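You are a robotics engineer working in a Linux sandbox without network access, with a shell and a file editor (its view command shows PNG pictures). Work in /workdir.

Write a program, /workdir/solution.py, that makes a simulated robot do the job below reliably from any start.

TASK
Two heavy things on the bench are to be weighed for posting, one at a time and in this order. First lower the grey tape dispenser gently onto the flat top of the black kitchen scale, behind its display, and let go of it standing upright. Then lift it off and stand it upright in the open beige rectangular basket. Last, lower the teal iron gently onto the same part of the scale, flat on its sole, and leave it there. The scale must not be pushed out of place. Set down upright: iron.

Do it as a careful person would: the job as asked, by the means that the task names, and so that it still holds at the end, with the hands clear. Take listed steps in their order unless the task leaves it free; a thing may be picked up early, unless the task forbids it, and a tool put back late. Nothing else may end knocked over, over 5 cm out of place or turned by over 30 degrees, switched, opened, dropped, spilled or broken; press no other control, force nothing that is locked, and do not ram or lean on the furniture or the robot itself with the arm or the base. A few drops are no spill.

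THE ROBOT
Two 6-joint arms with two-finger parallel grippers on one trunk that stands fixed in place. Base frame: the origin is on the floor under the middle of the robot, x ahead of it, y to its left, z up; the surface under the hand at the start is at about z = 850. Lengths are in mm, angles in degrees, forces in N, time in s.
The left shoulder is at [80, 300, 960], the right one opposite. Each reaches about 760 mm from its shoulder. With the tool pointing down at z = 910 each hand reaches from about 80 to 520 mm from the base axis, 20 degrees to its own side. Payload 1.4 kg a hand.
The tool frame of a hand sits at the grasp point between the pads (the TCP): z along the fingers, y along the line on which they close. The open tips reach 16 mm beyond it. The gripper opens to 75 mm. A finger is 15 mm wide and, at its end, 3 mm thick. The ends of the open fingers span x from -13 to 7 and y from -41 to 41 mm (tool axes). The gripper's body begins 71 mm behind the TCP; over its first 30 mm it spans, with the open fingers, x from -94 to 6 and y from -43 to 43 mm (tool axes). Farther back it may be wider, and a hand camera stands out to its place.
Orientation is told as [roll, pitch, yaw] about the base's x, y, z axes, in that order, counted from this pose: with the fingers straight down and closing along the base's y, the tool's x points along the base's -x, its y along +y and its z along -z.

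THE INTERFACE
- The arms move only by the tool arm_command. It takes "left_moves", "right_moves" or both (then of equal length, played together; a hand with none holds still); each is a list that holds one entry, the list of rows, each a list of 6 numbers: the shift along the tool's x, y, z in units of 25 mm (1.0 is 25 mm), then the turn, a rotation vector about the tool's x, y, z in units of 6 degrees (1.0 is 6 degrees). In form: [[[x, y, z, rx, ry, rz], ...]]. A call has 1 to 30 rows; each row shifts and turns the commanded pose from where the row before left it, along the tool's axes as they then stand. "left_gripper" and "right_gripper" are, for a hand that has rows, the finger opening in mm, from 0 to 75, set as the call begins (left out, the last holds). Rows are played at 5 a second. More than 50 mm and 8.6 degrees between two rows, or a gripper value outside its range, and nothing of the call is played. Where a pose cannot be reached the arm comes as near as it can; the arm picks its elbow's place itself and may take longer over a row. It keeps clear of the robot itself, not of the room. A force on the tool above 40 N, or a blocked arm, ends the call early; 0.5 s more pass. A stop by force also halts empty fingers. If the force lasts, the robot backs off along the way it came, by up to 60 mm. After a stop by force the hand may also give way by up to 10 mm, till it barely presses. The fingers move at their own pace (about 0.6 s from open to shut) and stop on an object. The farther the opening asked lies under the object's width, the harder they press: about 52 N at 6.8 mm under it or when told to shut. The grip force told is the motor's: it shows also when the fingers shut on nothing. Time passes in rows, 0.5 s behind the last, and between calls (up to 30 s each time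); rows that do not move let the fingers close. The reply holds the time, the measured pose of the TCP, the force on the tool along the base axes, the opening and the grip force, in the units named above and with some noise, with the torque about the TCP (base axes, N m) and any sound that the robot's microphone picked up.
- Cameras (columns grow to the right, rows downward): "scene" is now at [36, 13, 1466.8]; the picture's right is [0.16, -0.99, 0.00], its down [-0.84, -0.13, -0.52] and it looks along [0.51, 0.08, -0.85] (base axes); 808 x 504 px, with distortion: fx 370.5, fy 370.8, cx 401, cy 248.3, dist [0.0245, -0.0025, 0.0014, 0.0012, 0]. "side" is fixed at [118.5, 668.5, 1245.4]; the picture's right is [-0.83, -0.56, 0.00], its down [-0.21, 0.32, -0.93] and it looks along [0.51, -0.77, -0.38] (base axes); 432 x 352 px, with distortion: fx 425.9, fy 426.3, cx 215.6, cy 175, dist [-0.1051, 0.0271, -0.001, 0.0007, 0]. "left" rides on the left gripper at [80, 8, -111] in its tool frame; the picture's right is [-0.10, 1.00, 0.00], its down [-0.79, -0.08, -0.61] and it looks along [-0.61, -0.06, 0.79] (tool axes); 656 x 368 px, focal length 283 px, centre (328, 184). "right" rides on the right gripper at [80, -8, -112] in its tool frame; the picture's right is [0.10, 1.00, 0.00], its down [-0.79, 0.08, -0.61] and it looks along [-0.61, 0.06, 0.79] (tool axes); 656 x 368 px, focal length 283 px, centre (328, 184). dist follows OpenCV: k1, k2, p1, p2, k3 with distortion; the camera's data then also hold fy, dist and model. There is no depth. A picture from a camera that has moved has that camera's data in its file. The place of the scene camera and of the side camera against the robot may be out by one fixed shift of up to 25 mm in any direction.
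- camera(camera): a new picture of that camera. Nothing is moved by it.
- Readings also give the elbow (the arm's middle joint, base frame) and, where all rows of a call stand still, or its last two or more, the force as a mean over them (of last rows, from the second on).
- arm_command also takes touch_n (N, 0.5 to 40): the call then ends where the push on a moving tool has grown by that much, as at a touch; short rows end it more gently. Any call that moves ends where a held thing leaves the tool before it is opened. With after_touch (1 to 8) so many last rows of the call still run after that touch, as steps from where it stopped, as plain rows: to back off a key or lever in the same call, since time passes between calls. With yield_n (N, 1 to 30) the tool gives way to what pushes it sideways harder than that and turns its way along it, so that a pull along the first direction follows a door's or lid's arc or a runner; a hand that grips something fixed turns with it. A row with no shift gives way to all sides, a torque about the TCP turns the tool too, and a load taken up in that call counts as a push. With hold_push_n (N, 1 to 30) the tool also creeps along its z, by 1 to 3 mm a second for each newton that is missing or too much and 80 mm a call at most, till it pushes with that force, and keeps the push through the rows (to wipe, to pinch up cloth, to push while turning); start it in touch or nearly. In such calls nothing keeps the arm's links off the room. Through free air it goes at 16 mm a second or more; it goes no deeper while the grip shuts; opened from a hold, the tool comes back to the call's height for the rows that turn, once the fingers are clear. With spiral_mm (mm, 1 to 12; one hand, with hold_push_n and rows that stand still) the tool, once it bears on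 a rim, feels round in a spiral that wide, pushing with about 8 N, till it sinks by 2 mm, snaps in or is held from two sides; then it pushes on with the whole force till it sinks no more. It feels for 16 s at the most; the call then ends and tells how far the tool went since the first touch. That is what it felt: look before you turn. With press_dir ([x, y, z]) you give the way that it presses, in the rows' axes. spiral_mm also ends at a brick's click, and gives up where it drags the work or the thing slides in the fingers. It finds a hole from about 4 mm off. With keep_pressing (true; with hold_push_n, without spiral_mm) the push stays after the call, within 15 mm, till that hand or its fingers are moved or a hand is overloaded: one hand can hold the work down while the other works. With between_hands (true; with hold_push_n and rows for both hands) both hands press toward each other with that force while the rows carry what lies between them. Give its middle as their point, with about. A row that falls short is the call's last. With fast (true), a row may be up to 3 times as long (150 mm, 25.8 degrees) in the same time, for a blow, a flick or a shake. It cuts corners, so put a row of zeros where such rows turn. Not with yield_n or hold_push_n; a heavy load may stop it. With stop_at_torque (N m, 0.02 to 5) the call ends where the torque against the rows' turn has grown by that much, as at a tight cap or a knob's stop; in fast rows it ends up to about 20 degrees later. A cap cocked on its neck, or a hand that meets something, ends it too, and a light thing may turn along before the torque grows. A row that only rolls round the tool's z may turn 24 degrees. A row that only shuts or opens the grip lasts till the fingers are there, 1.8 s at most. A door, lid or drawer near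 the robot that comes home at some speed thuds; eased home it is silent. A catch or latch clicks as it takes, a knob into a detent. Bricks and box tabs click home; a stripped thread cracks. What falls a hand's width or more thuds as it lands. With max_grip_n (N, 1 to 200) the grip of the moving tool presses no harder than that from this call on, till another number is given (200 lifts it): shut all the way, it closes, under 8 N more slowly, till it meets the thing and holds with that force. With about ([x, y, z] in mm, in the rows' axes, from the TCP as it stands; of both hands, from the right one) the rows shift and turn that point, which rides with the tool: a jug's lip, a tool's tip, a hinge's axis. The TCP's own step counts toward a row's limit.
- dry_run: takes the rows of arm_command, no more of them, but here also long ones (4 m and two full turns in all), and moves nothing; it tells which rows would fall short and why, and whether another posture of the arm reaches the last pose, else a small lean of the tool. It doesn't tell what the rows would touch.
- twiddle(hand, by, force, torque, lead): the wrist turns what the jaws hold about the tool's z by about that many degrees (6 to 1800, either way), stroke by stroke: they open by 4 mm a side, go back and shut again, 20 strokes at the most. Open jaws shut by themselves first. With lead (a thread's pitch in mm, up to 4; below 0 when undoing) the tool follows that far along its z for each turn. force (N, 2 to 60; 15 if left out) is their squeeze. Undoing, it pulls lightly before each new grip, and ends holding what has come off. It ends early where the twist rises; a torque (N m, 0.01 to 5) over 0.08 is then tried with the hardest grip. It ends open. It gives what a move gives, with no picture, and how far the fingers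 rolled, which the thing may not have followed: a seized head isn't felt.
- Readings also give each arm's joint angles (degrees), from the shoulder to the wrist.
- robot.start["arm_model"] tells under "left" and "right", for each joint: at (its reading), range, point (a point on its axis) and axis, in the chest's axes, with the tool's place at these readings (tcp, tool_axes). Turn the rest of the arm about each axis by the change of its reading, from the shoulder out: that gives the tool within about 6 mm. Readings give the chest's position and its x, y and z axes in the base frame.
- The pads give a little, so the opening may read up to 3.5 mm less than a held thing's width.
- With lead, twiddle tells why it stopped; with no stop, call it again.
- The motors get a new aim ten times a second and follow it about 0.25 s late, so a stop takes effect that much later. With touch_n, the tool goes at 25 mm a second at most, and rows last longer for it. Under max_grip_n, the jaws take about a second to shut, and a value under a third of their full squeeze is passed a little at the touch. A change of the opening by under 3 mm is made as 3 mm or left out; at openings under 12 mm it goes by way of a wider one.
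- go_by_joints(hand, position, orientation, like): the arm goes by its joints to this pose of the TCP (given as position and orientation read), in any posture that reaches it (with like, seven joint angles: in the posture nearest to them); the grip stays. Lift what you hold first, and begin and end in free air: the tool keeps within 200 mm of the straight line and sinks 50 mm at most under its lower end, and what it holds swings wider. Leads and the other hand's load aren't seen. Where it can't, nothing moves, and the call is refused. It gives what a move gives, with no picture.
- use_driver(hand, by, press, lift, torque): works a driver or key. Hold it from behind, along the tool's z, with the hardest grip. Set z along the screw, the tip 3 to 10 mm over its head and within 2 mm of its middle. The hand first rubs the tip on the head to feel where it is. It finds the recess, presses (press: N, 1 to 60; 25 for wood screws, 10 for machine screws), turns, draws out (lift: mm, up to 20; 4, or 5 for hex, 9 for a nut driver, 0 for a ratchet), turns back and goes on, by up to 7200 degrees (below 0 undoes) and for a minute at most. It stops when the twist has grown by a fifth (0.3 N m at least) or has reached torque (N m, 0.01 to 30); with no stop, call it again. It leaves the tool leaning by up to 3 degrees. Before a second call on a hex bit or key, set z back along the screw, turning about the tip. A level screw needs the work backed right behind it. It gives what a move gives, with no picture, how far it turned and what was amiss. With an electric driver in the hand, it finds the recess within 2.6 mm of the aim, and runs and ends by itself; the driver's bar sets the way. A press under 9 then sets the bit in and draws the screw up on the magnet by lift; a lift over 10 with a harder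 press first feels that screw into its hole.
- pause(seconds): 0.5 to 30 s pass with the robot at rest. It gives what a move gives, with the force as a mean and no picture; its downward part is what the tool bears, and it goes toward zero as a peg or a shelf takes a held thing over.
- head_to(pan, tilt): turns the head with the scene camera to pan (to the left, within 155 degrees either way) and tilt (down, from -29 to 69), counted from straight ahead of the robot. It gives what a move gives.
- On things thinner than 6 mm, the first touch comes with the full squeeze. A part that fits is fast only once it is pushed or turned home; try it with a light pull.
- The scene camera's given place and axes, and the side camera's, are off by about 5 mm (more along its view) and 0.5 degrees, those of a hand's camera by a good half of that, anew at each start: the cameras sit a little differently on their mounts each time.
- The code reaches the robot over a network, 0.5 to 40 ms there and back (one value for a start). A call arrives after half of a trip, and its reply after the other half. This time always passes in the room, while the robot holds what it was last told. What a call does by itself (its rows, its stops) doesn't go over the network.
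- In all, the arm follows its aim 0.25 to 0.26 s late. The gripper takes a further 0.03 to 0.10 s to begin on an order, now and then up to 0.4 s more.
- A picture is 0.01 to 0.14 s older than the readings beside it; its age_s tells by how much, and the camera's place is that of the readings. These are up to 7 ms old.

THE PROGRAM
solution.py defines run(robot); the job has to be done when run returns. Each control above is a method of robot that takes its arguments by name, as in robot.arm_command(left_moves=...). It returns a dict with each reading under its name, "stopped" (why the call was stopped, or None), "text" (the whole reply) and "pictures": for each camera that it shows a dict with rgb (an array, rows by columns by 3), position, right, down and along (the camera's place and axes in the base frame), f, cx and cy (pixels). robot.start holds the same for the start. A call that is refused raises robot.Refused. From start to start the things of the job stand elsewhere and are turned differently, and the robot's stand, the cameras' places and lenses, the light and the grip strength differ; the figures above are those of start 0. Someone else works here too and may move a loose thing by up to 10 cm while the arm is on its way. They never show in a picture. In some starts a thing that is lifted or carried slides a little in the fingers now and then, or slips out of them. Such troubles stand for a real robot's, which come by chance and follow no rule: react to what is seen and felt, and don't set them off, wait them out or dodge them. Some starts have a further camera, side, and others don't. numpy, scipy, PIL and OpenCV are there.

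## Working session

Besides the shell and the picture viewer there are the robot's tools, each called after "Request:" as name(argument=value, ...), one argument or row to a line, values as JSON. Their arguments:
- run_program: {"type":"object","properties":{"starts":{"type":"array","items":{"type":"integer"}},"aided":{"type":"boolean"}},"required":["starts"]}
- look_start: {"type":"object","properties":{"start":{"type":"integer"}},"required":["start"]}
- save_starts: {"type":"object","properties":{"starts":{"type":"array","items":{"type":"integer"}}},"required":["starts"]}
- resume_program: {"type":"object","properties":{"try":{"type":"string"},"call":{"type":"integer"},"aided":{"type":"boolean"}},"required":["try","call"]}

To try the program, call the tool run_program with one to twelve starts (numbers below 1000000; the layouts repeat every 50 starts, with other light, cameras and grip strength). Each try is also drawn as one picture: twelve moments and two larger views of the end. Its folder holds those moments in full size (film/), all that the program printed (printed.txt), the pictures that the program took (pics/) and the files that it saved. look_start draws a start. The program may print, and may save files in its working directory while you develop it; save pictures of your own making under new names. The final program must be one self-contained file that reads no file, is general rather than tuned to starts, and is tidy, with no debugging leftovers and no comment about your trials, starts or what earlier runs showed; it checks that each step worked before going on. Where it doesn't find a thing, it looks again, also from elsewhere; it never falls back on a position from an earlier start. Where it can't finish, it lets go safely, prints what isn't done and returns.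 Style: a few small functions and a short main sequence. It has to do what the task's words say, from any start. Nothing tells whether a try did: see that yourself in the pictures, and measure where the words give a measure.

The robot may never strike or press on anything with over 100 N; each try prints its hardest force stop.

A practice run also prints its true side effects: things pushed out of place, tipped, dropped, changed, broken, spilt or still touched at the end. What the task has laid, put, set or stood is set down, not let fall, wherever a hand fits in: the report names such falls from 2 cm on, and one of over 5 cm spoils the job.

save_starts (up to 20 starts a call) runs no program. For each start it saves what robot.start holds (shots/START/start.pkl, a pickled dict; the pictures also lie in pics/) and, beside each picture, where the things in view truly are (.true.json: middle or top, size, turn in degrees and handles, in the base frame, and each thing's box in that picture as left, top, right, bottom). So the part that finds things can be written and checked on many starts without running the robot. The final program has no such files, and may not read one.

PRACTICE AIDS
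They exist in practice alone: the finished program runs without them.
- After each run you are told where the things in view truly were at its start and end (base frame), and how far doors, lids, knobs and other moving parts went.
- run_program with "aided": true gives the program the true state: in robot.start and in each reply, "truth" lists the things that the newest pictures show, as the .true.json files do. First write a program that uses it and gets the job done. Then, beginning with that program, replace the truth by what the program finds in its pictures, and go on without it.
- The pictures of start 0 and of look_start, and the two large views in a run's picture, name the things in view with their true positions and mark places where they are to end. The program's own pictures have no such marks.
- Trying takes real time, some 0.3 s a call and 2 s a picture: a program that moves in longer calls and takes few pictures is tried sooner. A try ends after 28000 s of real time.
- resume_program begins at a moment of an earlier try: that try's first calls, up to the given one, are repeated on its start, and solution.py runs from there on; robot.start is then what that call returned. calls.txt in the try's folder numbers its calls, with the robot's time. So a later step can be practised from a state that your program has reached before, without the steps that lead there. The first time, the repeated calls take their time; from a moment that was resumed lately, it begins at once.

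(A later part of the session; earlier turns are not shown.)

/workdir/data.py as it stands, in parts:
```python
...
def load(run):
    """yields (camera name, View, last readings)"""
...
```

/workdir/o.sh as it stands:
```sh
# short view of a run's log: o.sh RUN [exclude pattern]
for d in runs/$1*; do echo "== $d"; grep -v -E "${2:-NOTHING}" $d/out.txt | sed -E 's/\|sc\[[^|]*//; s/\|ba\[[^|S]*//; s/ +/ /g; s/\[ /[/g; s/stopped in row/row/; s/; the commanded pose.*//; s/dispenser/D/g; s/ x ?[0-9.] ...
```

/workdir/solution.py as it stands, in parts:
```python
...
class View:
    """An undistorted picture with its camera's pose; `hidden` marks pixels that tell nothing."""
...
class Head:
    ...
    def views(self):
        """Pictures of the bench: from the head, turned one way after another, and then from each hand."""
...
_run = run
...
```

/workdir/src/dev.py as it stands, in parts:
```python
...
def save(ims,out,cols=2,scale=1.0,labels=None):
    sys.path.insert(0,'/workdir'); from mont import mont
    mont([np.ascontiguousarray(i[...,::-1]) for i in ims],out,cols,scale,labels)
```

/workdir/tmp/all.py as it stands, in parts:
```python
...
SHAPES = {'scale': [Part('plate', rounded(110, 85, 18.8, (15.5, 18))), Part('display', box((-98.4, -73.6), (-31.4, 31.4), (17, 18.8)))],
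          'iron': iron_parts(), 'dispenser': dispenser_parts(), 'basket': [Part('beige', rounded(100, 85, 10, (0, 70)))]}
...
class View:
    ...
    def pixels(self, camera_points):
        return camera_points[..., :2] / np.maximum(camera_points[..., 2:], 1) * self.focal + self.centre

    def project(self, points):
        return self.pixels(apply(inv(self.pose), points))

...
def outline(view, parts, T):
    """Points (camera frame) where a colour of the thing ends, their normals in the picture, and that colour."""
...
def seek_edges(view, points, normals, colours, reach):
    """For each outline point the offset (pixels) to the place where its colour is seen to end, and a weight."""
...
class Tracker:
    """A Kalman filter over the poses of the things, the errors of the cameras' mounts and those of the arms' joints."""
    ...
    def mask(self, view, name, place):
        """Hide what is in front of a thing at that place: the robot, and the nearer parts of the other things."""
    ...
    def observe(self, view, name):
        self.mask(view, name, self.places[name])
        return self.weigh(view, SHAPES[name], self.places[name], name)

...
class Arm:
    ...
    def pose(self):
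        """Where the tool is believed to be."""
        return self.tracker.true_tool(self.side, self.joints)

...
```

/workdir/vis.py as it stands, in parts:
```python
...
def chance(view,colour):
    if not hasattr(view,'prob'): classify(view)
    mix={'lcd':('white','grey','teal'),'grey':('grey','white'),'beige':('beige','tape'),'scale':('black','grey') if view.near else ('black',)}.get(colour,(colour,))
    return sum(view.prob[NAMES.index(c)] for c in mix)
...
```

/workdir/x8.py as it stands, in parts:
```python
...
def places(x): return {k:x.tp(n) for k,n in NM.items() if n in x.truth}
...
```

```bash
cd /workdir && sed -n 1,48p runs/038_start63/out.txt | cut -c1-210; cat vw.py
```

```text
  8  18.7 survey             |sc[26 -5  0]0 |ba[34 -3  0]1 |ir[ 27 -11   0]0 |di[26  0  0]-0
PLAN left dispenser ['scale', 'basket'] 0.44 [16.  0. 27.] 47 spot [18.  0.] 180
 10  32.2 examine dispenser  m0.34 n246 x 0.6 d[ 1.4  3.1 -1.1] |sc[ 9 -2  0]0 |di[11  5  0]0 z850 t0
 12  35.9 examine dispenser  m0.39 n328 x 3.0 d[-5.  -0.4  1.3] |sc[ 8 -3  0]0 |di[9 3 0]0 z850 t0
 16  43.4 held dispenser     m0.17 n333 x 0.0 d[0. 0. 0.] w58 grip[15.  -0.1 26.7] rot[-0.  0. -0.] seen ba0.3 |sc[ 8 -3  0]0 |di[9 2 0]-0 z850 t0
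 19  48.2 held dispenser     m0.22 n335 x 0.0 d[-0.9 -1.1  0.6] w58 grip[13.5  0.2 26.2] rot[-0.1 -0.2 -0.1] seen ba0.4 |sc[ 8 -3  0]0 |di[7 1 1]-0 z894 t1
 20  54.4 over               off[ 0.1 -0.2 -0.7] [-0.   0.   0.3]
 21  54.4 held dispenser     m0.25 n337 x 0.0 d[-1.1  0.3 -0.4] w58 grip[12.7  0.4 26.4] rot[ 0.   0.6 -0.2] seen sc0.7 ba0.4 |sc[ 8 -3  0]0 |di[ 6 -2  3]1 z892 t1
 22  57.3 near               off[-0.1  0.3  0.3] [ 0.2  0.3 -0.2]
 23  60.1 touch              off[ 0.  -1.1  2.1] [-0.2 -0.5 -0.4]
 24  62.7 borne              off[-0.2 -0.1 -0.1] [-0.1 -0.6 -0.3]
 25  63.9 relaxed            off[0. 0. 0.] [ 0.  0. -0.]
 32  80.4 survey             |sc[ 8 -3  0]0 |ba[12 -2  0]-0 |ir[11 -9  0]0 |di[ 9 -2  0]0
 34  88.6 examine basket     m0.58 n147 x 0.4 d[-3.1  1.1 -0.2] |sc[ 8 -4  0]0 |ba[12 -1  0]-0 z850 t0
 36  91.0 examine basket     m0.52 n190 x 0.6 d[-2.   1.   0.2] |sc[ 8 -4  0]-0 |ba[11 -1  0]-1 z850 t0
PLAN left dispenser ['basket'] 0.16 [22.  0. 32.] 53 spot [-4.  0.] 0
 38  95.8 examine dispenser  m0.44 n249 x 1.1 d[-0.8 -0.7  1.7] |sc[ 8 -4  0]-0 |di[10 -3  0]0 z868 t0
      review ('dispenser', 0.35, 0.35, False, array([0., 0.]))
 40  99.2 examine dispenser  m0.33 n300 x 1.0 d[0.3 0.1 1.2] |sc[ 9 -4  0]-0 |di[11 -3  0]0 z868 t0
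 45 108.2 held dispenser     m0.26 n332 x 0.0 d[-2.3  0.2  1.9] w58 grip[18.9 -0.3 31.7] rot[-0.3  0.5  0.1] seen sc0.7 ba0.4 |sc[ 8 -3  0]-0 |di[ 8 -3  1]-0 z868 t0
 51 113.7 held dispenser     m0.22 n335 x 0.0 d[ 0.2 -0.3  0.1] w58 grip[19.  -0.6 31.7] rot[ 0.3 -0.2  0.6] seen sc0.8 ba0.0 |sc[ 8 -3  0]-0 |di[ 8 -4  3]-1 z890 t1
 64 124.7 over               off[-0.6  0.3 -1.6] [0.  0.3 0.2]
 65 124.7 held dispenser     m0.27 n332 x 0.0 d[ 0.   0.1 -0.3] w58 grip[19.1 -0.4 31.9] rot[-0.3  0.2 -0.4] seen ba0.0 |sc[ 8 -3  0]-0 |di[15 -2 17]-1 z926 t10
Trouble: the basket is not where it was.
 67 124.7 held dispenser     m0.26 n333 x 0.0 d[0.  0.2 0.1] w58 grip[19.  -0.3 31.9] rot[ 0.  -0.1 -0.2] seen ba0.0 |sc[ 8 -3  0]-0 |di[15 -1 17]-1 z926 t10
 72 129.6 held dispenser     m0.27 n332 x 0.0 d[0.1 0.1 0. ] w58 grip[19.1 -0.2 31.9] rot[ 0.  -0.1 -0.1] seen ba0.4 |sc[ 8 -3  0]-0 |di[12 -2 11]0 z932 t7
 85 140.2 over               off[-1.4 -0.8  2.7] [-0.1  0.  -0. ]
 86 140.2 held dispenser     m0.19 n329 x 0.0 d[0. 0. 0.] w58 grip[19.1 -0.2 31.9] rot[0. 0. 0.] seen sc0.7 ba0.4 |sc[ 8 -3  0]-0 |di[ 8 -3  2]-0 z896 t0
 87 143.1 near               off[ 0.7  0.8 -0.3] [-0.   0.2 -0.1]
 88 145.9 touch              off[ 0.1 -1.   1.4] [ 0.  -0.1 -0.2]
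 89 148.4 borne              off[-0.4 -1.4 -1.5] [ 0.1 -0.4 -0.3]
 90 149.6 relaxed            off[0. 0. 0.] [ 0.  0. -0.]
 97 166.1 survey             |sc[ 8 -3  0]0 |ba[12 -2  0]-0 |ir[11 -9  0]0 |di[10 -2  0]0
 99 174.6 examine basket     m0.57 n147 x 0.6 d[-2.1  1.1 -1.4] |sc[ 8 -4  0]-0 |ba[12 -2  0]-1 z850 t0
101 177.0 examine basket     m0.47 n189 x 0.3 d[-1.   0.9 -0.2] |sc[ 8 -4  0]-0 |ba[11 -2  0]-1 z850 t0
PLAN left dispenser ['basket'] 0.16 [22.  0. 32.] 53 spot [-4. -0.] 0
103 181.8 examine dispenser  m0.44 n248 x 1.1 d[-0.8 -1.3  1.5] |sc[ 9 -4  0]-0 |di[11 -4  0]-0 z868 t0
      review ('dispenser', 0.42, 0.42, False, array([0., 0.]))
105 185.1 examine dispenser  m0.36 n301 x 0.7 d[ 0.3 -0.1  1. ] |sc[ 9 -4  0]-0 |di[12 -4  0]-0 z868 t0
110 194.3 held dispenser     m0.31 n285 x 0.0 d[-3.1  0.4  2.5] w58 grip[21.9 -0.2 25.4] rot[-0.1  0.6  0.3] seen sc0.7 ba0.3 |sc[ 9 -4  0]-0 |di[ 8 -3  2]-1 z868 t0
118 200.2 held dispenser     m0.26 n285 x 0.0 d[ 0. -0. -0.] w58 grip[22.  -0.2 25.3] rot[-0.   0.2  0. ] seen sc0.7 ba0.3 |sc[ 9 -4  0]-0 |di[ 9 -3  3]0 z889 t1
131 211.2 over               off[-0.2  0.4 -2.2] [0.  0.3 0.1]
132 211.2 held dispenser     m0.34 n284 x 0.0 d[-0.  -0.  -0.2] w58 grip[22.1 -0.2 25.4] rot[ 0.   0.2 -0. ] seen ba0.0 |sc[ 9 -4  0]-0 |di[15 -1 17]-1 z925 t11
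Trouble: the basket is not where it was.
134 211.2 held dispenser     m0.36 n282 x 0.0 d[ 0. -0. -0.] w58 grip[22.1 -0.2 25.4] rot[-0.  0. -0.] seen ba0.0 |sc[ 9 -4  0]-0 |di[15  0 16]-1 z925 t11
140 216.9 held dispenser     m0.35 n284 x 0.0 d[-0.  0. -0.] w58 grip[22.1 -0.2 25.4] rot[-0.1 -0.1 -0. ] seen ba0.3 |sc[ 9 -4  0]-0 |di[12 -1  9]0 z931 t5
153 227.7 over               off[0.2 0.  3.1] [-0.2 -0.2 -0.1]
154 227.7 held dispenser     m0.30 n293 x 0.0 d[0.9 0.3 1.2] w58 grip[21.6  0.  25.5] rot[ 0.  -3.2 -0.2] seen sc0.8 ba0.3 |sc[ 9 -4  0]-0 |di[11 -2  6]-0 z896 t1
import sys; sys.path.insert(0,'src')
from dev import *
run=glob.glob('runs/'+sys.argv[1]+'*')[0]; ks=[int(k) for k in sys.argv[2].split(',')]; mode=sys.argv[3] if len(sys.argv)>3 else ''
log=pickle.load(open(run+'/log.pkl','rb')); ims=[]
for k in ks:
    r=log[k]; c,p=list(r['pictures'].items())[0]; v=View(p); img=v.rgb.copy()
    for label,places,pose,tool in r.get('notes',[])[-1:]:
        if pose is not None: v.pose=pose
        if mode!='raw':
            for n,T in places.items(): draw(v,SHAPES[n],T,img)
    ims.append(img)
    if mode in v.chance: ims.append(np.dstack([(v.chance[mode].clip(0,1)*255).astype(np.uint8)]*3))
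save(ims,'tmp/v.png',2,1.0 if len(ims)<=4 else .75,[k for k in ks for _ in range(len(ims)//len(ks))])
```

```bash
cd /workdir && export OMP_NUM_THREADS=1 OPENBLAS_NUM_THREADS=1 && cat src/dev.py && python3 vw.py 038_start63 16,65,66 beige
```

```text
import sys,pickle,glob,json
from track import *
np.set_printoptions(precision=1,suppress=True,linewidth=220)
NM={'scale':'kitchen scale','iron':'iron','dispenser':'tape dispenser','basket':'scrap basket'}
def rpose(r,h):
    T=shift(*r[h+'_position']); T[:3,:3]=Rotation.from_euler('xyz',r[h+'_orientation'],degrees=True).as_matrix(); return T@DOWN
def tpose(t): return standing(t['centre'][0],t['centre'][1],t['foot_top_z'][0],t['yaw']+(90 if t['name']=='kitchen scale' else 0))
def views(run,cam=None,first=False):
    log=pickle.load(open(run+'/log.pkl','rb')); out=[]; last=None; T={}
    for k,r in enumerate(log):
        if 't' in r: last=r
        T=dict(T,**{t['name']:t for t in r.get('truth',[]) if 'centre' in t})
        for t in r.get('truth',[]):
            if t['name']=='scrap basket' and 'top' in t and t['name'] not in T: T[t['name']]=dict(t,centre=t['top'],foot_top_z=[850],yaw=t.get('yaw',0))
        for c,p in r.get('pictures',{}).items():
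            if (k==0 and not first) or (cam and c not in cam): continue
            v=View(p); v.name=c; v.read=last; v.truth=T; v.run=run; v.k=k
            if c in('left','right'): v.tool=rpose(last,c); v.hide(finger_parts(last[c+'_width']),v.tool,8)
            v.camera=c; v.robot_mask=v.hidden.copy()
            if c in BASES: v.joints=joints_for(c,v.tool)[0]
            out.append(v)
    return out
def draw(v,parts,T,img=None,s=1,col=(255,0,0)):
    img=cv2.resize(v.rgb,None,fx=s,fy=s,interpolation=cv2.INTER_CUBIC) if img is None else img
    for p in v.pixels(outline(v,parts,T)[0]):
        u,w=((p+.5)*s-.5).round().astype(int); img[w:w+1+(s>1),u:u+1+(s>1)]=col
    return img
def save(ims,out,cols=2,scale=1.0,labels=None):
    sys.path.insert(0,'/workdir'); from mont import mont
    mont([np.ascontiguousarray(i[...,::-1]) for i in ims],out,cols,scale,labels)
```

View /workdir/tmp/v.png

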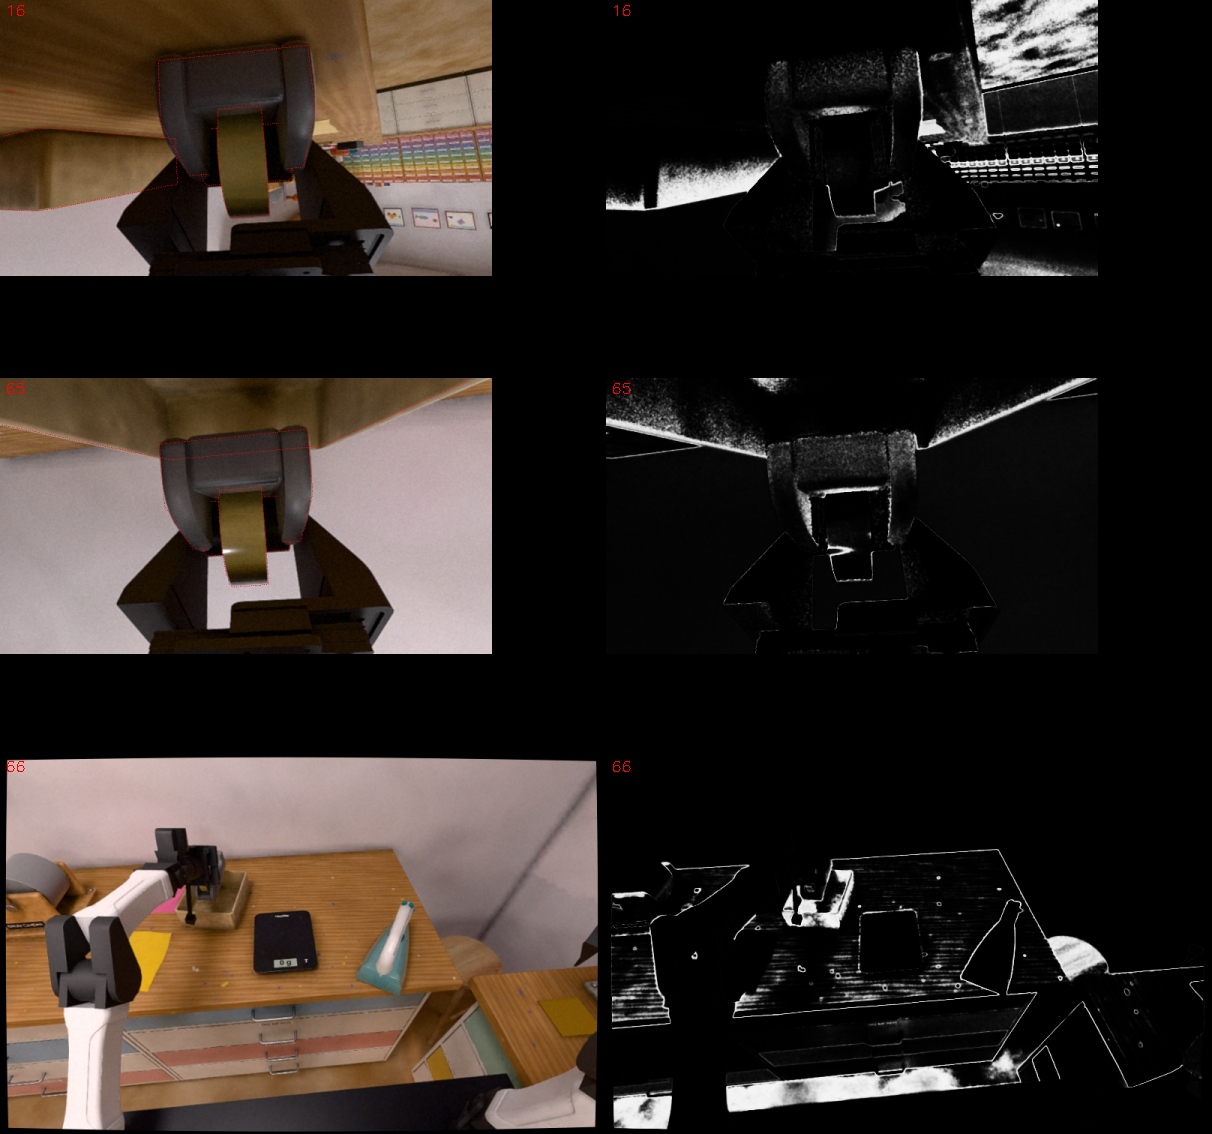

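```bash
cd /workdir && cat t6.py; echo ------; cat t4.py; ls runs | tail -40 | tr '\n' ' '; du -sh runs; df -h /workdir | tail -1
```

```text
# replay of the surveys of a run with one tracker, crops round the basket: t6.py RUN:k1,k2 ...
import sys; sys.path.insert(0,'src')
from dev import *
from multiprocessing import Pool
def job(a):
    run,ks=a.split(':'); ks=[int(k) for k in ks.split(',')]; log=pickle.load(open('runs/'+run+'/log.pkl','rb')); t=Tracker(); ims=[]; out=[]; truth={}
    for k,r in enumerate(log):
        truth.update({x['name']:x for x in r.get('truth',[]) if 'centre' in x})
        if k!=8 and k not in ks: continue
        v=View(r['pictures']['scene']); v.camera='scene'; v.robot_mask=v.hidden.copy()
        f=[t.find(v,n) for n in (('scale','basket','iron','dispenser') if k==8 else ('scale','basket','dispenser'))]
        if k==8: continue
        L=inv(t.places['basket'])@t.places['dispenser']; off=(t.places['scale']-tpose(truth[NM['scale']]))[:3,3]
        out.append(f"{run} {k} {f} {t.reviewed} local {L[:3,3]} lean {lean_of(L):.0f} ba {(t.places['basket'][:3,3]-off)} true {truth[NM['basket']]['centre']} di {(t.places['dispenser'][:3,3]-off)} true {truth[NM['dispenser']]['centre']}")
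        img=None
        for n,col in (('basket',(255,0,0)),('dispenser',(0,0,255))): v.hidden[:]=0; img=draw(v,SHAPES[n],t.places[n],img,4,col)
        c=(v.project([t.places['dispenser'][:3,3]])[0]*4).astype(int)
        ims.append(img[max(0,c[1]-220):c[1]+180,max(0,c[0]-220):c[0]+220])
    return ims,out
if __name__=='__main__':
    with Pool(2) as P: R=P.map(job,sys.argv[1:],1)
    print('\n'.join(o for r in R for o in r[1])); save([i for r in R for i in r[0]],'tmp/v.png',3,1.0)
------
# replay of the scene surveys from the logs
import sys,time; sys.path.insert(0,'src')
from dev import *
from multiprocessing import Pool
def job(a):
    run,ks=a
    log=pickle.load(open(run+'/log.pkl','rb')); truth={}; out=[]; t=Tracker()
    for k,r in enumerate(log):
        truth.update({t['name']:t for t in r.get('truth',[]) if 'centre' in t})
        if k==0 or 'scene' not in r.get('pictures',{}) or (ks and k not in ks) or not r.get('notes'): continue
        v=View(r['pictures']['scene']); v.camera='scene'; v.robot_mask=v.hidden.copy(); o=f'{run[5:]:12s}{k:4d}'; t0=time.time()
        for n in ('scale','basket','iron','dispenser'):
            f=t.find(v,n)
            if n in FOOTPRINTS:
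                d=(inv(t.places['scale'])@t.places[n]-inv(tpose(truth[NM['scale']]))@tpose(truth[NM[n]]))[:2,3] if f else None
                o+=f' | {n[:4]} {t.reviewed[1]:5.2f} {t.reviewed[2]:4.2f} {"C" if t.reviewed[3] else " "} '+(f'e{np.linalg.norm(d):2.0f} yaw{wrap(yaw_of(t.places[n])-truth[NM[n]]["yaw"]):3.0f} lean{lean_of(t.places[n]):2.0f}/{truth[NM[n]]["tilt"]}' if f else 'NOT FOUND')
        out.append(o+f' {time.time()-t0:.0f}s')
    return out
if __name__=='__main__':
    with Pool(2) as P:
        for out in P.map(job,[(r,[int(k) for k in a.split(':')[1].split(',')] if ':' in a else None) for a in sys.argv[1:] for r in sorted(glob.glob('runs/'+a.split(':')[0]+'*'))],1): print('\n'.join(out))
025_start11 025_start12 025_start3 025_start7 026_start12 027_start1 027_start12 027_start15 027_start16 028_start12 029_start1 029_start12 029_start15 029_start16 030_start1 031_start1 032_start12 033_start1 033_start12 033_start16 034_start2 035_start2 036_start2 037_start50 037_start52 037_start54 037_start55 037_start56 037_start58 037_start59 037_start60 038_start53 038_start57 038_start61 038_start63 038_start64 038_start65 038_start67 038_start68 038_start69 3.0G	runs
/dev/vda        252G  4.9G   77G   6% /
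```

```bash
cd /workdir && cp -r src old/src_ctx8a && cp solution.py old/sol_038.py && cat > rp.py <<'EOF'
# replays a logged run through a built solution file; pickles (view, tracker state) at every observe/review/observe_held: rp.py SOLUTION RUN...
import sys,pickle,glob,copy,importlib.util,os,io,contextlib
import numpy as np
from multiprocessing import Pool
class Refused(Exception): pass
class End(BaseException): pass
class Fake:
    Refused=Refused
    def __init__(s,log): s.log=log; s.start=log[0]; s.k=0
    def __getattr__(s,name):
        def call(**kw):
            if s.k+1>=len(s.log) or s.log[s.k+1]['call'][0]!=name: raise End(f'diverged at {s.k+1} {name}')
            s.k+=1; r=dict(s.log[s.k]); r.pop('notes',None); return r
        return call
def job(a):
    sol,run=a
    spec=importlib.util.spec_from_file_location('sol',sol); m=importlib.util.module_from_spec(spec); spec.loader.exec_module(m)
    log=pickle.load(open(run+'/log.pkl','rb')); fake=Fake(log); cases=[]; views={}
    def state(t): return dict(places={k:v.copy() for k,v in t.places.items()},errors={k:v.copy() for k,v in t.errors.items()},doubt=t.doubt.copy())
    init=m.View.__init__
    def vinit(s,p,woods=None):
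        s.woods=[w.copy() for w in woods] if woods is not None else None; s.k=fake.k; init(s,p,woods)
    m.View.__init__=vinit
    def wrapm(meth):
        f=getattr(m.Tracker,meth)
        def g(t,view,name,*rest):
            st=state(t); r=f(t,view,name,*rest)
            views[view.k]=dict(camera=view.camera,woods=view.woods,joints=getattr(view,'joints',None),mask=np.packbits(view.robot_mask))
            cases.append(dict(k=view.k,meth=meth,name=name,state=st,rest=rest,result=r,debug=getattr(t,'debug',None),caller=sys._getframe(1).f_code.co_name,caller2=sys._getframe(2).f_code.co_name))
            return r
        setattr(m.Tracker,meth,g)
    for meth in ('observe','review','observe_held','find'): wrapm(meth)
    m.note=lambda *a,**k:None
    why='end'
    with contextlib.redirect_stdout(io.StringIO()):
        try: m._run(fake)
        except End as e: why=str(e)
    pickle.dump((cases,views),open(run+'/cases.pkl','wb'))
    return f'{run} {why} {fake.k}/{len(log)-1} cases {len(cases)}'
if __name__=='__main__':
    with Pool(2) as P:
        for o in P.imap(job,[(sys.argv[1],r) for a in sys.argv[2:] for r in sorted(glob.glob('runs/'+a+'*'))]): print(o,flush=True)
EOF
export OMP_NUM_THREADS=1 OPENBLAS_NUM_THREADS=1; time python3 rp.py old/sol_038.py 038 037
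```

```text
runs/038_start53 end 112/112 cases 107
runs/038_start57 end 391/391 cases 258
runs/038_start61 end 528/528 cases 530
runs/038_start63 end 646/646 cases 549
runs/038_start64 end 159/159 cases 125
runs/038_start65 end 300/300 cases 313
runs/038_start67 end 684/684 cases 310
runs/038_start68 end 173/173 cases 129
runs/038_start69 end 161/161 cases 107
runs/037_start50 end 154/154 cases 119
runs/037_start52 end 180/180 cases 116
runs/037_start54 end 155/155 cases 108
runs/037_start55 end 196/196 cases 163
runs/037_start56 end 169/169 cases 108
runs/037_start58 end 159/159 cases 108
runs/037_start59 end 155/155 cases 119
runs/037_start60 end 164/164 cases 120
real	8m43.612s
user	15m48.891s
sys	0m7.335s
```

```bash
cd /workdir && cat > cs.py <<'EOF'
import sys; sys.path.insert(0,'src')
from dev import *
def load(run):
    log=pickle.load(open(run+'/log.pkl','rb')); cases,views=pickle.load(open(run+'/cases.pkl','rb')); truth={}; tr=[]
    for r in log:
        truth=dict(truth,**{t['name']:t for t in r.get('truth',[]) if 'centre' in t}); tr.append(truth)
    for c in cases: c['truth']=tr[c['k']]; c['camera']=views[c['k']]['camera']; c['run']=run[5:]
    return log,cases,views
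def mkview(log,views,k):
    d=views[k]; v=View(log[k]['pictures'][d['camera']],None if d['woods'] is None else list(d['woods'])); v.camera=d['camera']; v.joints=d['joints']
    v.robot_mask=np.unpackbits(d['mask'])[:v.hidden.size].reshape(v.hidden.shape); v.hidden=v.robot_mask.copy(); return v
def mktracker(c):
    t=Tracker(); s=c['state']; t.places={k:v.copy() for k,v in s['places'].items()}; t.errors={k:v.copy() for k,v in s['errors'].items()}; t.doubt=s['doubt'].copy(); return t
def runs(*a): return [r for x in a for r in sorted(glob.glob('runs/'+x+'*'))]
EOF
cat > q1.py <<'EOF'
from cs import *
import collections
D=collections.defaultdict(lambda:collections.defaultdict(list))
for run in runs('037','038'):
    cases,views=pickle.load(open(run+'/cases.pkl','rb'))
    for c in cases:
        if c['meth']=='observe' and c['result'] is not None:
            cam='scene' if views[c['k']]['camera']=='scene' else 'hand'
            caller=c['caller'] if c['caller']!='<dictcomp>' else c['caller2']
            D[cam,c['name'],caller][run[-2:]].append(c['debug'][1])
for key in sorted(D):
    print(key,' '.join(f'{r}:{min(v)*100:.0f}/{np.median(v)*100:.0f}' for r,v in D[key].items()))
EOF
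python3 q1.py
```

```text
('hand', 'basket', 'check_hold') 50:44/50 52:0/21 54:26/36 55:24/24 56:6/33 58:25/34 59:13/23 60:15/19 53:27/32 57:0/18 61:6/28 63:17/27 64:26/28 65:13/39 67:33/54 68:27/37 69:31/33
('hand', 'basket', 'examine') 50:10/33 52:17/50 54:30/35 55:16/48 56:22/37 58:26/47 59:16/30 60:23/44 53:0/27 57:37/64 61:4/36 63:31/37 64:12/40 65:15/58 67:16/50 68:28/37 69:12/33
('hand', 'dispenser', 'check_hold') 52:17/17 54:38/38 55:26/26 56:18/27 58:37/37 59:49/49 60:20/20 53:53/53 57:33/33 61:5/38 64:45/45 67:19/19 68:26/27 69:34/34
('hand', 'dispenser', 'examine') 50:41/48 52:36/53 54:44/60 55:28/42 56:23/48 58:25/55 59:39/43 60:3/39 53:42/49 57:45/64 61:39/60 63:18/34 64:1/42 65:0/0 67:51/60 68:32/38 69:45/53
('hand', 'dispenser', 'find') 52:40/40
('hand', 'iron', 'check_hold') 50:28/28 52:29/29 54:25/26 55:23/32 56:18/22 58:23/30 59:21/21 60:34/35 53:3/26 57:37/44 61:12/26 64:43/43 65:37/46 67:56/60 68:26/33 69:44/48
('hand', 'iron', 'examine') 50:14/20 52:0/34 54:32/46 55:30/37 56:28/34 58:32/42 59:4/18 60:36/51 53:29/38 57:38/45 61:8/33 63:0/0 64:42/56 65:19/27 67:25/46 68:25/41 69:38/44
('hand', 'scale', 'check_hold') 50:38/74 52:51/76 54:68/81 55:1/54 56:41/53 58:62/71 59:24/62 60:31/53 53:12/63 57:41/57 61:43/76 63:66/72 64:32/49 65:55/65 67:31/76 68:40/58 69:57/72
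('hand', 'scale', 'examine') 50:48/66 52:57/76 54:79/85 55:65/68 56:47/57 58:58/74 59:43/72 60:33/52 53:38/68 57:66/68 61:36/84 63:45/59 64:44/51 65:63/78 67:66/74 68:34/63 69:54/67
('scene', 'basket', 'carry') 54:39/39 55:48/48 56:28/28 58:30/30 60:32/32 57:24/25 61:13/21 63:10/11 68:34/34
('scene', 'basket', 'find') 50:43/46 52:37/44 54:48/49 55:45/47 56:42/43 58:40/43 59:49/51 60:48/49 53:47/47 57:41/42 61:36/37 63:42/44 64:29/34 65:23/34 67:44/53 68:50/51 69:43/46
('scene', 'dispenser', 'find') 50:43/57 52:23/49 54:51/52 55:47/60 56:40/45 58:51/54 59:38/42 60:30/32 53:29/43 57:34/63 61:31/54 63:50/56 64:25/43 65:34/35 67:38/55 68:43/45 69:35/42
('scene', 'iron', 'find') 50:59/63 52:68/69 54:67/69 55:56/61 56:61/63 58:55/63 59:64/65 60:52/62 53:65/66 57:65/66 61:63/64 63:50/50 64:63/64 65:34/34 67:35/51 68:48/58 69:54/60
('scene', 'scale', 'carry') 52:70/70 55:59/59 61:67/69 63:55/61
('scene', 'scale', 'find') 50:64/72 52:72/74 54:68/74 55:60/61 56:52/55 58:67/70 59:62/68 60:46/48 53:52/59 57:64/68 61:68/73 63:65/66 64:56/59 65:72/74 67:61/63 68:63/66 69:66/68
```

```bash
cd /workdir && cat > q2.py <<'EOF'
# show observe cases: q2.py RUN:k:name ...
from cs import *
ims=[]; labs=[]; cache={}
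for a in sys.argv[2:]:
    run,k,name=a.split(':'); k=int(k)
    if run not in cache: cache={run:load(runs(run)[0])}
    log,cases,views=cache[run]
    c=[c for c in cases if c['k']==k and c['name']==name and c['meth']=='observe'][0]
    v=mkview(log,views,k); t=mktracker(c); T0=t.places[name]; t.mask(v,name,T0); pose=v.pose.copy(); r=t.observe(v,name); v.pose=pose
    T=t.debug[5]; s=3 if v.camera=='scene' else 1
    pts,nor,col=outline(v,SHAPES[name],T); off,w=seek_edges(v,pts,nor,col,1.5)
    img=cv2.resize(v.rgb,None,fx=s,fy=s,interpolation=cv2.INTER_CUBIC); hid=cv2.resize(v.hidden,None,fx=s,fy=s,interpolation=0)>0; img[hid]=img[hid]//2+[0,0,60]
    for p,o,ww in zip(v.pixels(pts),off,w):
        u,x=((p+.5)*s-.5).round().astype(int); img[x:x+2,u:u+2]=(0,255,0) if ww>.5 and abs(o)<1.5 else (255,255,0) if ww>.15 and abs(o)<1.5 else (255,0,0)
    ch=cv2.resize(np.dstack([(v.chance[sys.argv[1]].clip(0,1)*255).astype(np.uint8)]*3),None,fx=s,fy=s) if sys.argv[1] in v.chance else None
    if s>1:
        cc=(v.project([T[:3,3]])[0]*s).astype(int); y0,x0=max(0,cc[1]-200),max(0,cc[0]-328); img=img[y0:y0+368,x0:x0+656]; ch=None if ch is None else ch[y0:y0+368,x0:x0+656]
    ims.append(img); labs.append(f'{a} {t.debug[1]:.2f} n{t.debug[2]}')
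    if ch is not None: ims.append(ch); labs.append('')
save(ims,'tmp/v.png',2,1.0 if len(ims)<=6 else .8,labs)
EOF
cat > q3.py <<'EOF'
from cs import *
for run in runs(*sys.argv[3:]):
    cases,views=pickle.load(open(run+'/cases.pkl','rb'))
    print(run[5:],' '.join(f"{c['k']}{views[c['k']]['camera'][0]}:{c['debug'][1]*100:.0f}/{c['debug'][2]}" for c in cases if c['meth']=='observe' and c['name']==sys.argv[1] and c['result'] is not None and c['debug'][1]<float(sys.argv[2]) and c['k']<220))
EOF
python3 q3.py basket .25 037 038
```

```text
037_start50 23l:10/89
037_start52 12l:17/74 15l:0/47 18l:7/59 150r:21/224
037_start54 
037_start55 13l:20/80 37l:16/107 172r:24/256
037_start56 12l:22/88 17l:16/96 22l:6/61
037_start58 17l:25/73
037_start59 123r:16/62 128r:16/41 131r:13/36
037_start60 56l:23/81 85l:22/181 144r:15/106
038_start53 80r:0/39 82r:0/28
038_start57 21l:0/60 75s:24/34 155s:25/40
038_start61 63l:16/113 64s:13/84 65l:16/113 111l:17/116 112s:16/84 113l:17/117 116l:23/122 162l:8/118 163s:18/85 164l:15/119 213l:6/115 214s:21/85 215l:16/114
038_start63 51l:21/209 65l:20/264 66s:10/59 67l:24/262 132l:22/266 133s:11/59 134l:22/267 201l:20/266 202s:12/58 203l:21/267 211l:23/207
038_start64 53l:12/80
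038_start65 13l:15/102 16l:14/103 19l:13/122 33s:23/137 33s:23/137
038_start67 206l:22/51
038_start68 
038_start69 42l:16/71 105r:12/30
```

```bash
cd /workdir && export OMP_NUM_THREADS=1 OPENBLAS_NUM_THREADS=1 && python3 q2.py beige 038_start63:65:basket 038_start63:66:basket 038_start61:162:basket 038_start61:64:basket
```

```text
(no output)
```

View /workdir/tmp/v.png

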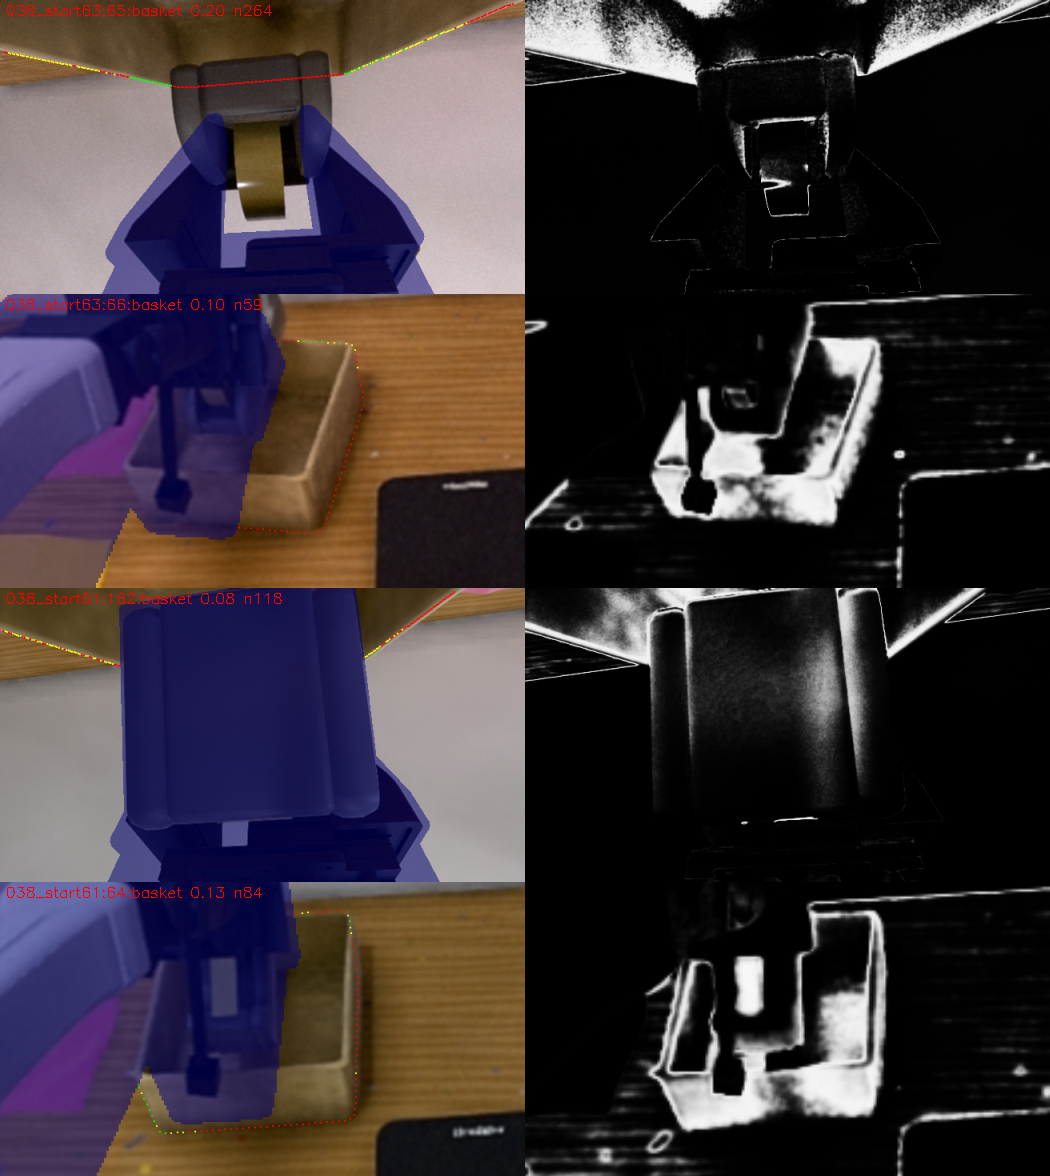

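```bash
cd /workdir && sh o.sh 038_start65 | sed -n 1,62p | cut -c1-140 | grep -v -E "relaxed|borne" 
```

```text
== runs/038_start65
 8 18.8 survey |ir[-5 -2 0]-1 |di[-4 7 0]-0
PLAN turn 5.84 0.9 [2 0 22] 10
 11 36.8 examine D m0.76 n307 |di[6 -3 0]-1 z850 t0
 13 40.7 examine D m0.75 n424 |di[8 -6 0]-1 z850 t0
 16 46.5 held D m0.56 n391 w58 grip[2.4 0.2 20.5] rot[0 -0.8 -0.1] seen ba0.0 |di[8 -5 1]-1 z850 t0
 19 51.5 held D m0.58 n388 w58 grip[2.4 0.3 20.7] rot[0.1 -0.2 0 ] seen ba0.0 |di[10 -4 3]-1 z895 t1
 20 57.2 over off[-2.8 2.4 -1.3] [0 0.6 -0 ]
 21 57.2 held D m0.53 n389 w58 grip[2.3 0.2 20.4] rot[-0 0.2 -0 ] seen sc0.6 ir0.5 |di[8 -5 3]0 z894 t2
 22 60.8 near off[-0.9 1.1 -0.3] [0.2 0.2 -0.1]
 23 63.5 touch off[-0.4 1.3 0.9] [0.8 -0.2 0 ]
 33 87.2 survey |ir[7 -15 0]-1 |di[9 -5 0]-1
PLAN left D ['scale', 'basket'] 0.92 [10 0 23] 40 spot [18 -0] 125
 35 96.6 examine D m0.47 n293 |di[12 -3 0]-2 z850 t0
 37 101.5 examine D m0.54 n408 |di[11 -3 0]-1 z850 t0
 42 110.7 held D m0.32 n320 w58 grip[10.1 -0.4 24.3] rot[0.2 1.4 0.2] seen ba0.4 |di[11 -4 0]-1 z850 t0
 45 115.7 held D m0.29 n350 w58 grip[11 -0.3 24.6] rot[-0.1 0.8 -0.2] seen ba0.4 |di[10 -3 2]-2 z894 t1
 47 126.9 over off[-1.5 -0.2 -2.7] [0.2 0.5 -0.3]
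 48 126.9 held D m0.50 n319 w58 grip[9.7 -0.4 24.3] rot[-0 -1.6 0.4] seen sc0.7 ir0.5 |di[9 -8 2]-1 z891 t1
 49 129.8 near off[0.2 -0.1 -1 ] [0.3 -0.1 -0.1]
 50 132.5 touch off[-0.1 -0.6 1 ] [-0 0 0.1]
 60 154.7 survey |ir[7 -14 0]-1 |di[9 -9 0]-1
 62 164.3 examine basket m0.61 n120 
 64 166.7 examine basket m0.68 n162 
PLAN left D ['basket'] 0.86 [34 0 67] 66 spot [16 0] 90
 66 170.9 examine D m0.56 n191 |di[8 -10 0]-1 z868 t0
 68 175.2 examine D m0.69 n293 |di[8 -10 0]-1 z868 t0
 73 186.3 held D m0.46 n262 w19 grip[36.8 -0.3 64.7] rot[-0.3 0.3 0.1] seen sc0.5 ir0.4 |di[9 -9 1]-1 z868 t0
 82 192.9 held D m0.51 n261 w19 grip[37.5 -0.3 64.5] rot[0 0.8 -0.1] seen sc0.6 ir0.4 |di[8 -9 2]-1 z889 t1
 99 206.8 over off[-0.1 1.1 1.5] [0.2 -0.2 0.1]
100 206.8 held D m0.53 n263 w19 grip[38.8 -0.4 64.4] rot[0.3 1.4 -0.2] seen ba0.7 |di[19 -8 16]0 z931 t12
105 211.2 above off[0.8 0.7 -0.3] [-0.1 -0.5 0 ]
116 219.4 in off[-0.7 0 -3.1] [0.1 0.2 -0.1]
120 222.4 near off[0.1 -0 -0.5] [0.1 0.1 -0.1]
127 227.5 touch off[1.5 -0.3 3.7] [-0.2 -0.8 -0.1]
136 248.0 survey |ir[8 -14 0]-1 |di[12 -9 0]-1
138 252.8 survey |ir[8 -14 0]-1 |di[13 -695 -6]9
141 264.1 examine basket m0.72 n125 
143 266.5 examine basket m0.59 n159 
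PLAN right D ['basket'] 213.26 [34 0 67] 66 spot [-16 0] 132
 review ('D', -0.31, -0.14, False, array([90., 0]))
146 276.6 examine D m0.03 n165 |di[14 -695 -6]9 z856 t0
Trouble: the D is not where it was.
154 292.5 survey |ir[8 -14 0]-1 |di[13 -695 -6]9
156 296.6 survey |ir[8 -14 0]-1 |di[12 -695 -6]9
159 308.2 examine basket m0.62 n130 
161 310.5 examine basket m0.55 n162 
PLAN right D ['basket'] 224.9 [34 0 67] 66 spot [-16 0] 132
 review ('D', -0.29, -0.15, False, array([90., 0]))
164 320.6 examine D m0.00 n188 |di[12 -696 -6]9 z856 t0
Trouble: the D is not where it was.
172 336.4 survey |ir[8 -14 0]-1 |di[12 -696 -6]9
174 340.4 survey |ir[8 -14 0]-1 |di[11 -696 -6]9
177 351.9 examine basket m0.61 n131 
```

```bash
cd /workdir && export OMP_NUM_THREADS=1 OPENBLAS_NUM_THREADS=1 && python3 vw.py 038_start65 136,138 grey && cat > q4.py <<'EOF'
from cs import *
log,cases,views=load(runs(sys.argv[1])[0])
for c in cases:
    if c['k'] in [int(k) for k in sys.argv[2].split(',')]: print(c['k'],c['meth'],c['name'],c['caller'],c['result'],c['debug'][1:3] if c['meth']=='observe' else '')
EOF
python3 q4.py 038_start65 136,138
```

```text
136 observe scale find 0.7421847446683401 (0.7421847446683401, 200)
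136 find scale survey True 
136 observe basket find 0.3176131863675376 (0.3176131863675376, 137)
136 review basket find 0.6163272252619635 
136 observe basket find 0.3261029864840415 (0.3261029864840415, 136)
136 find basket survey True 
136 review dispenser find 0.43976136850674113 
136 find dispenser survey False 
138 review dispenser find 0.843146584017558 
138 observe dispenser find 0.3558482352595905 (0.3558482352595905, 59)
138 find dispenser survey True 
```

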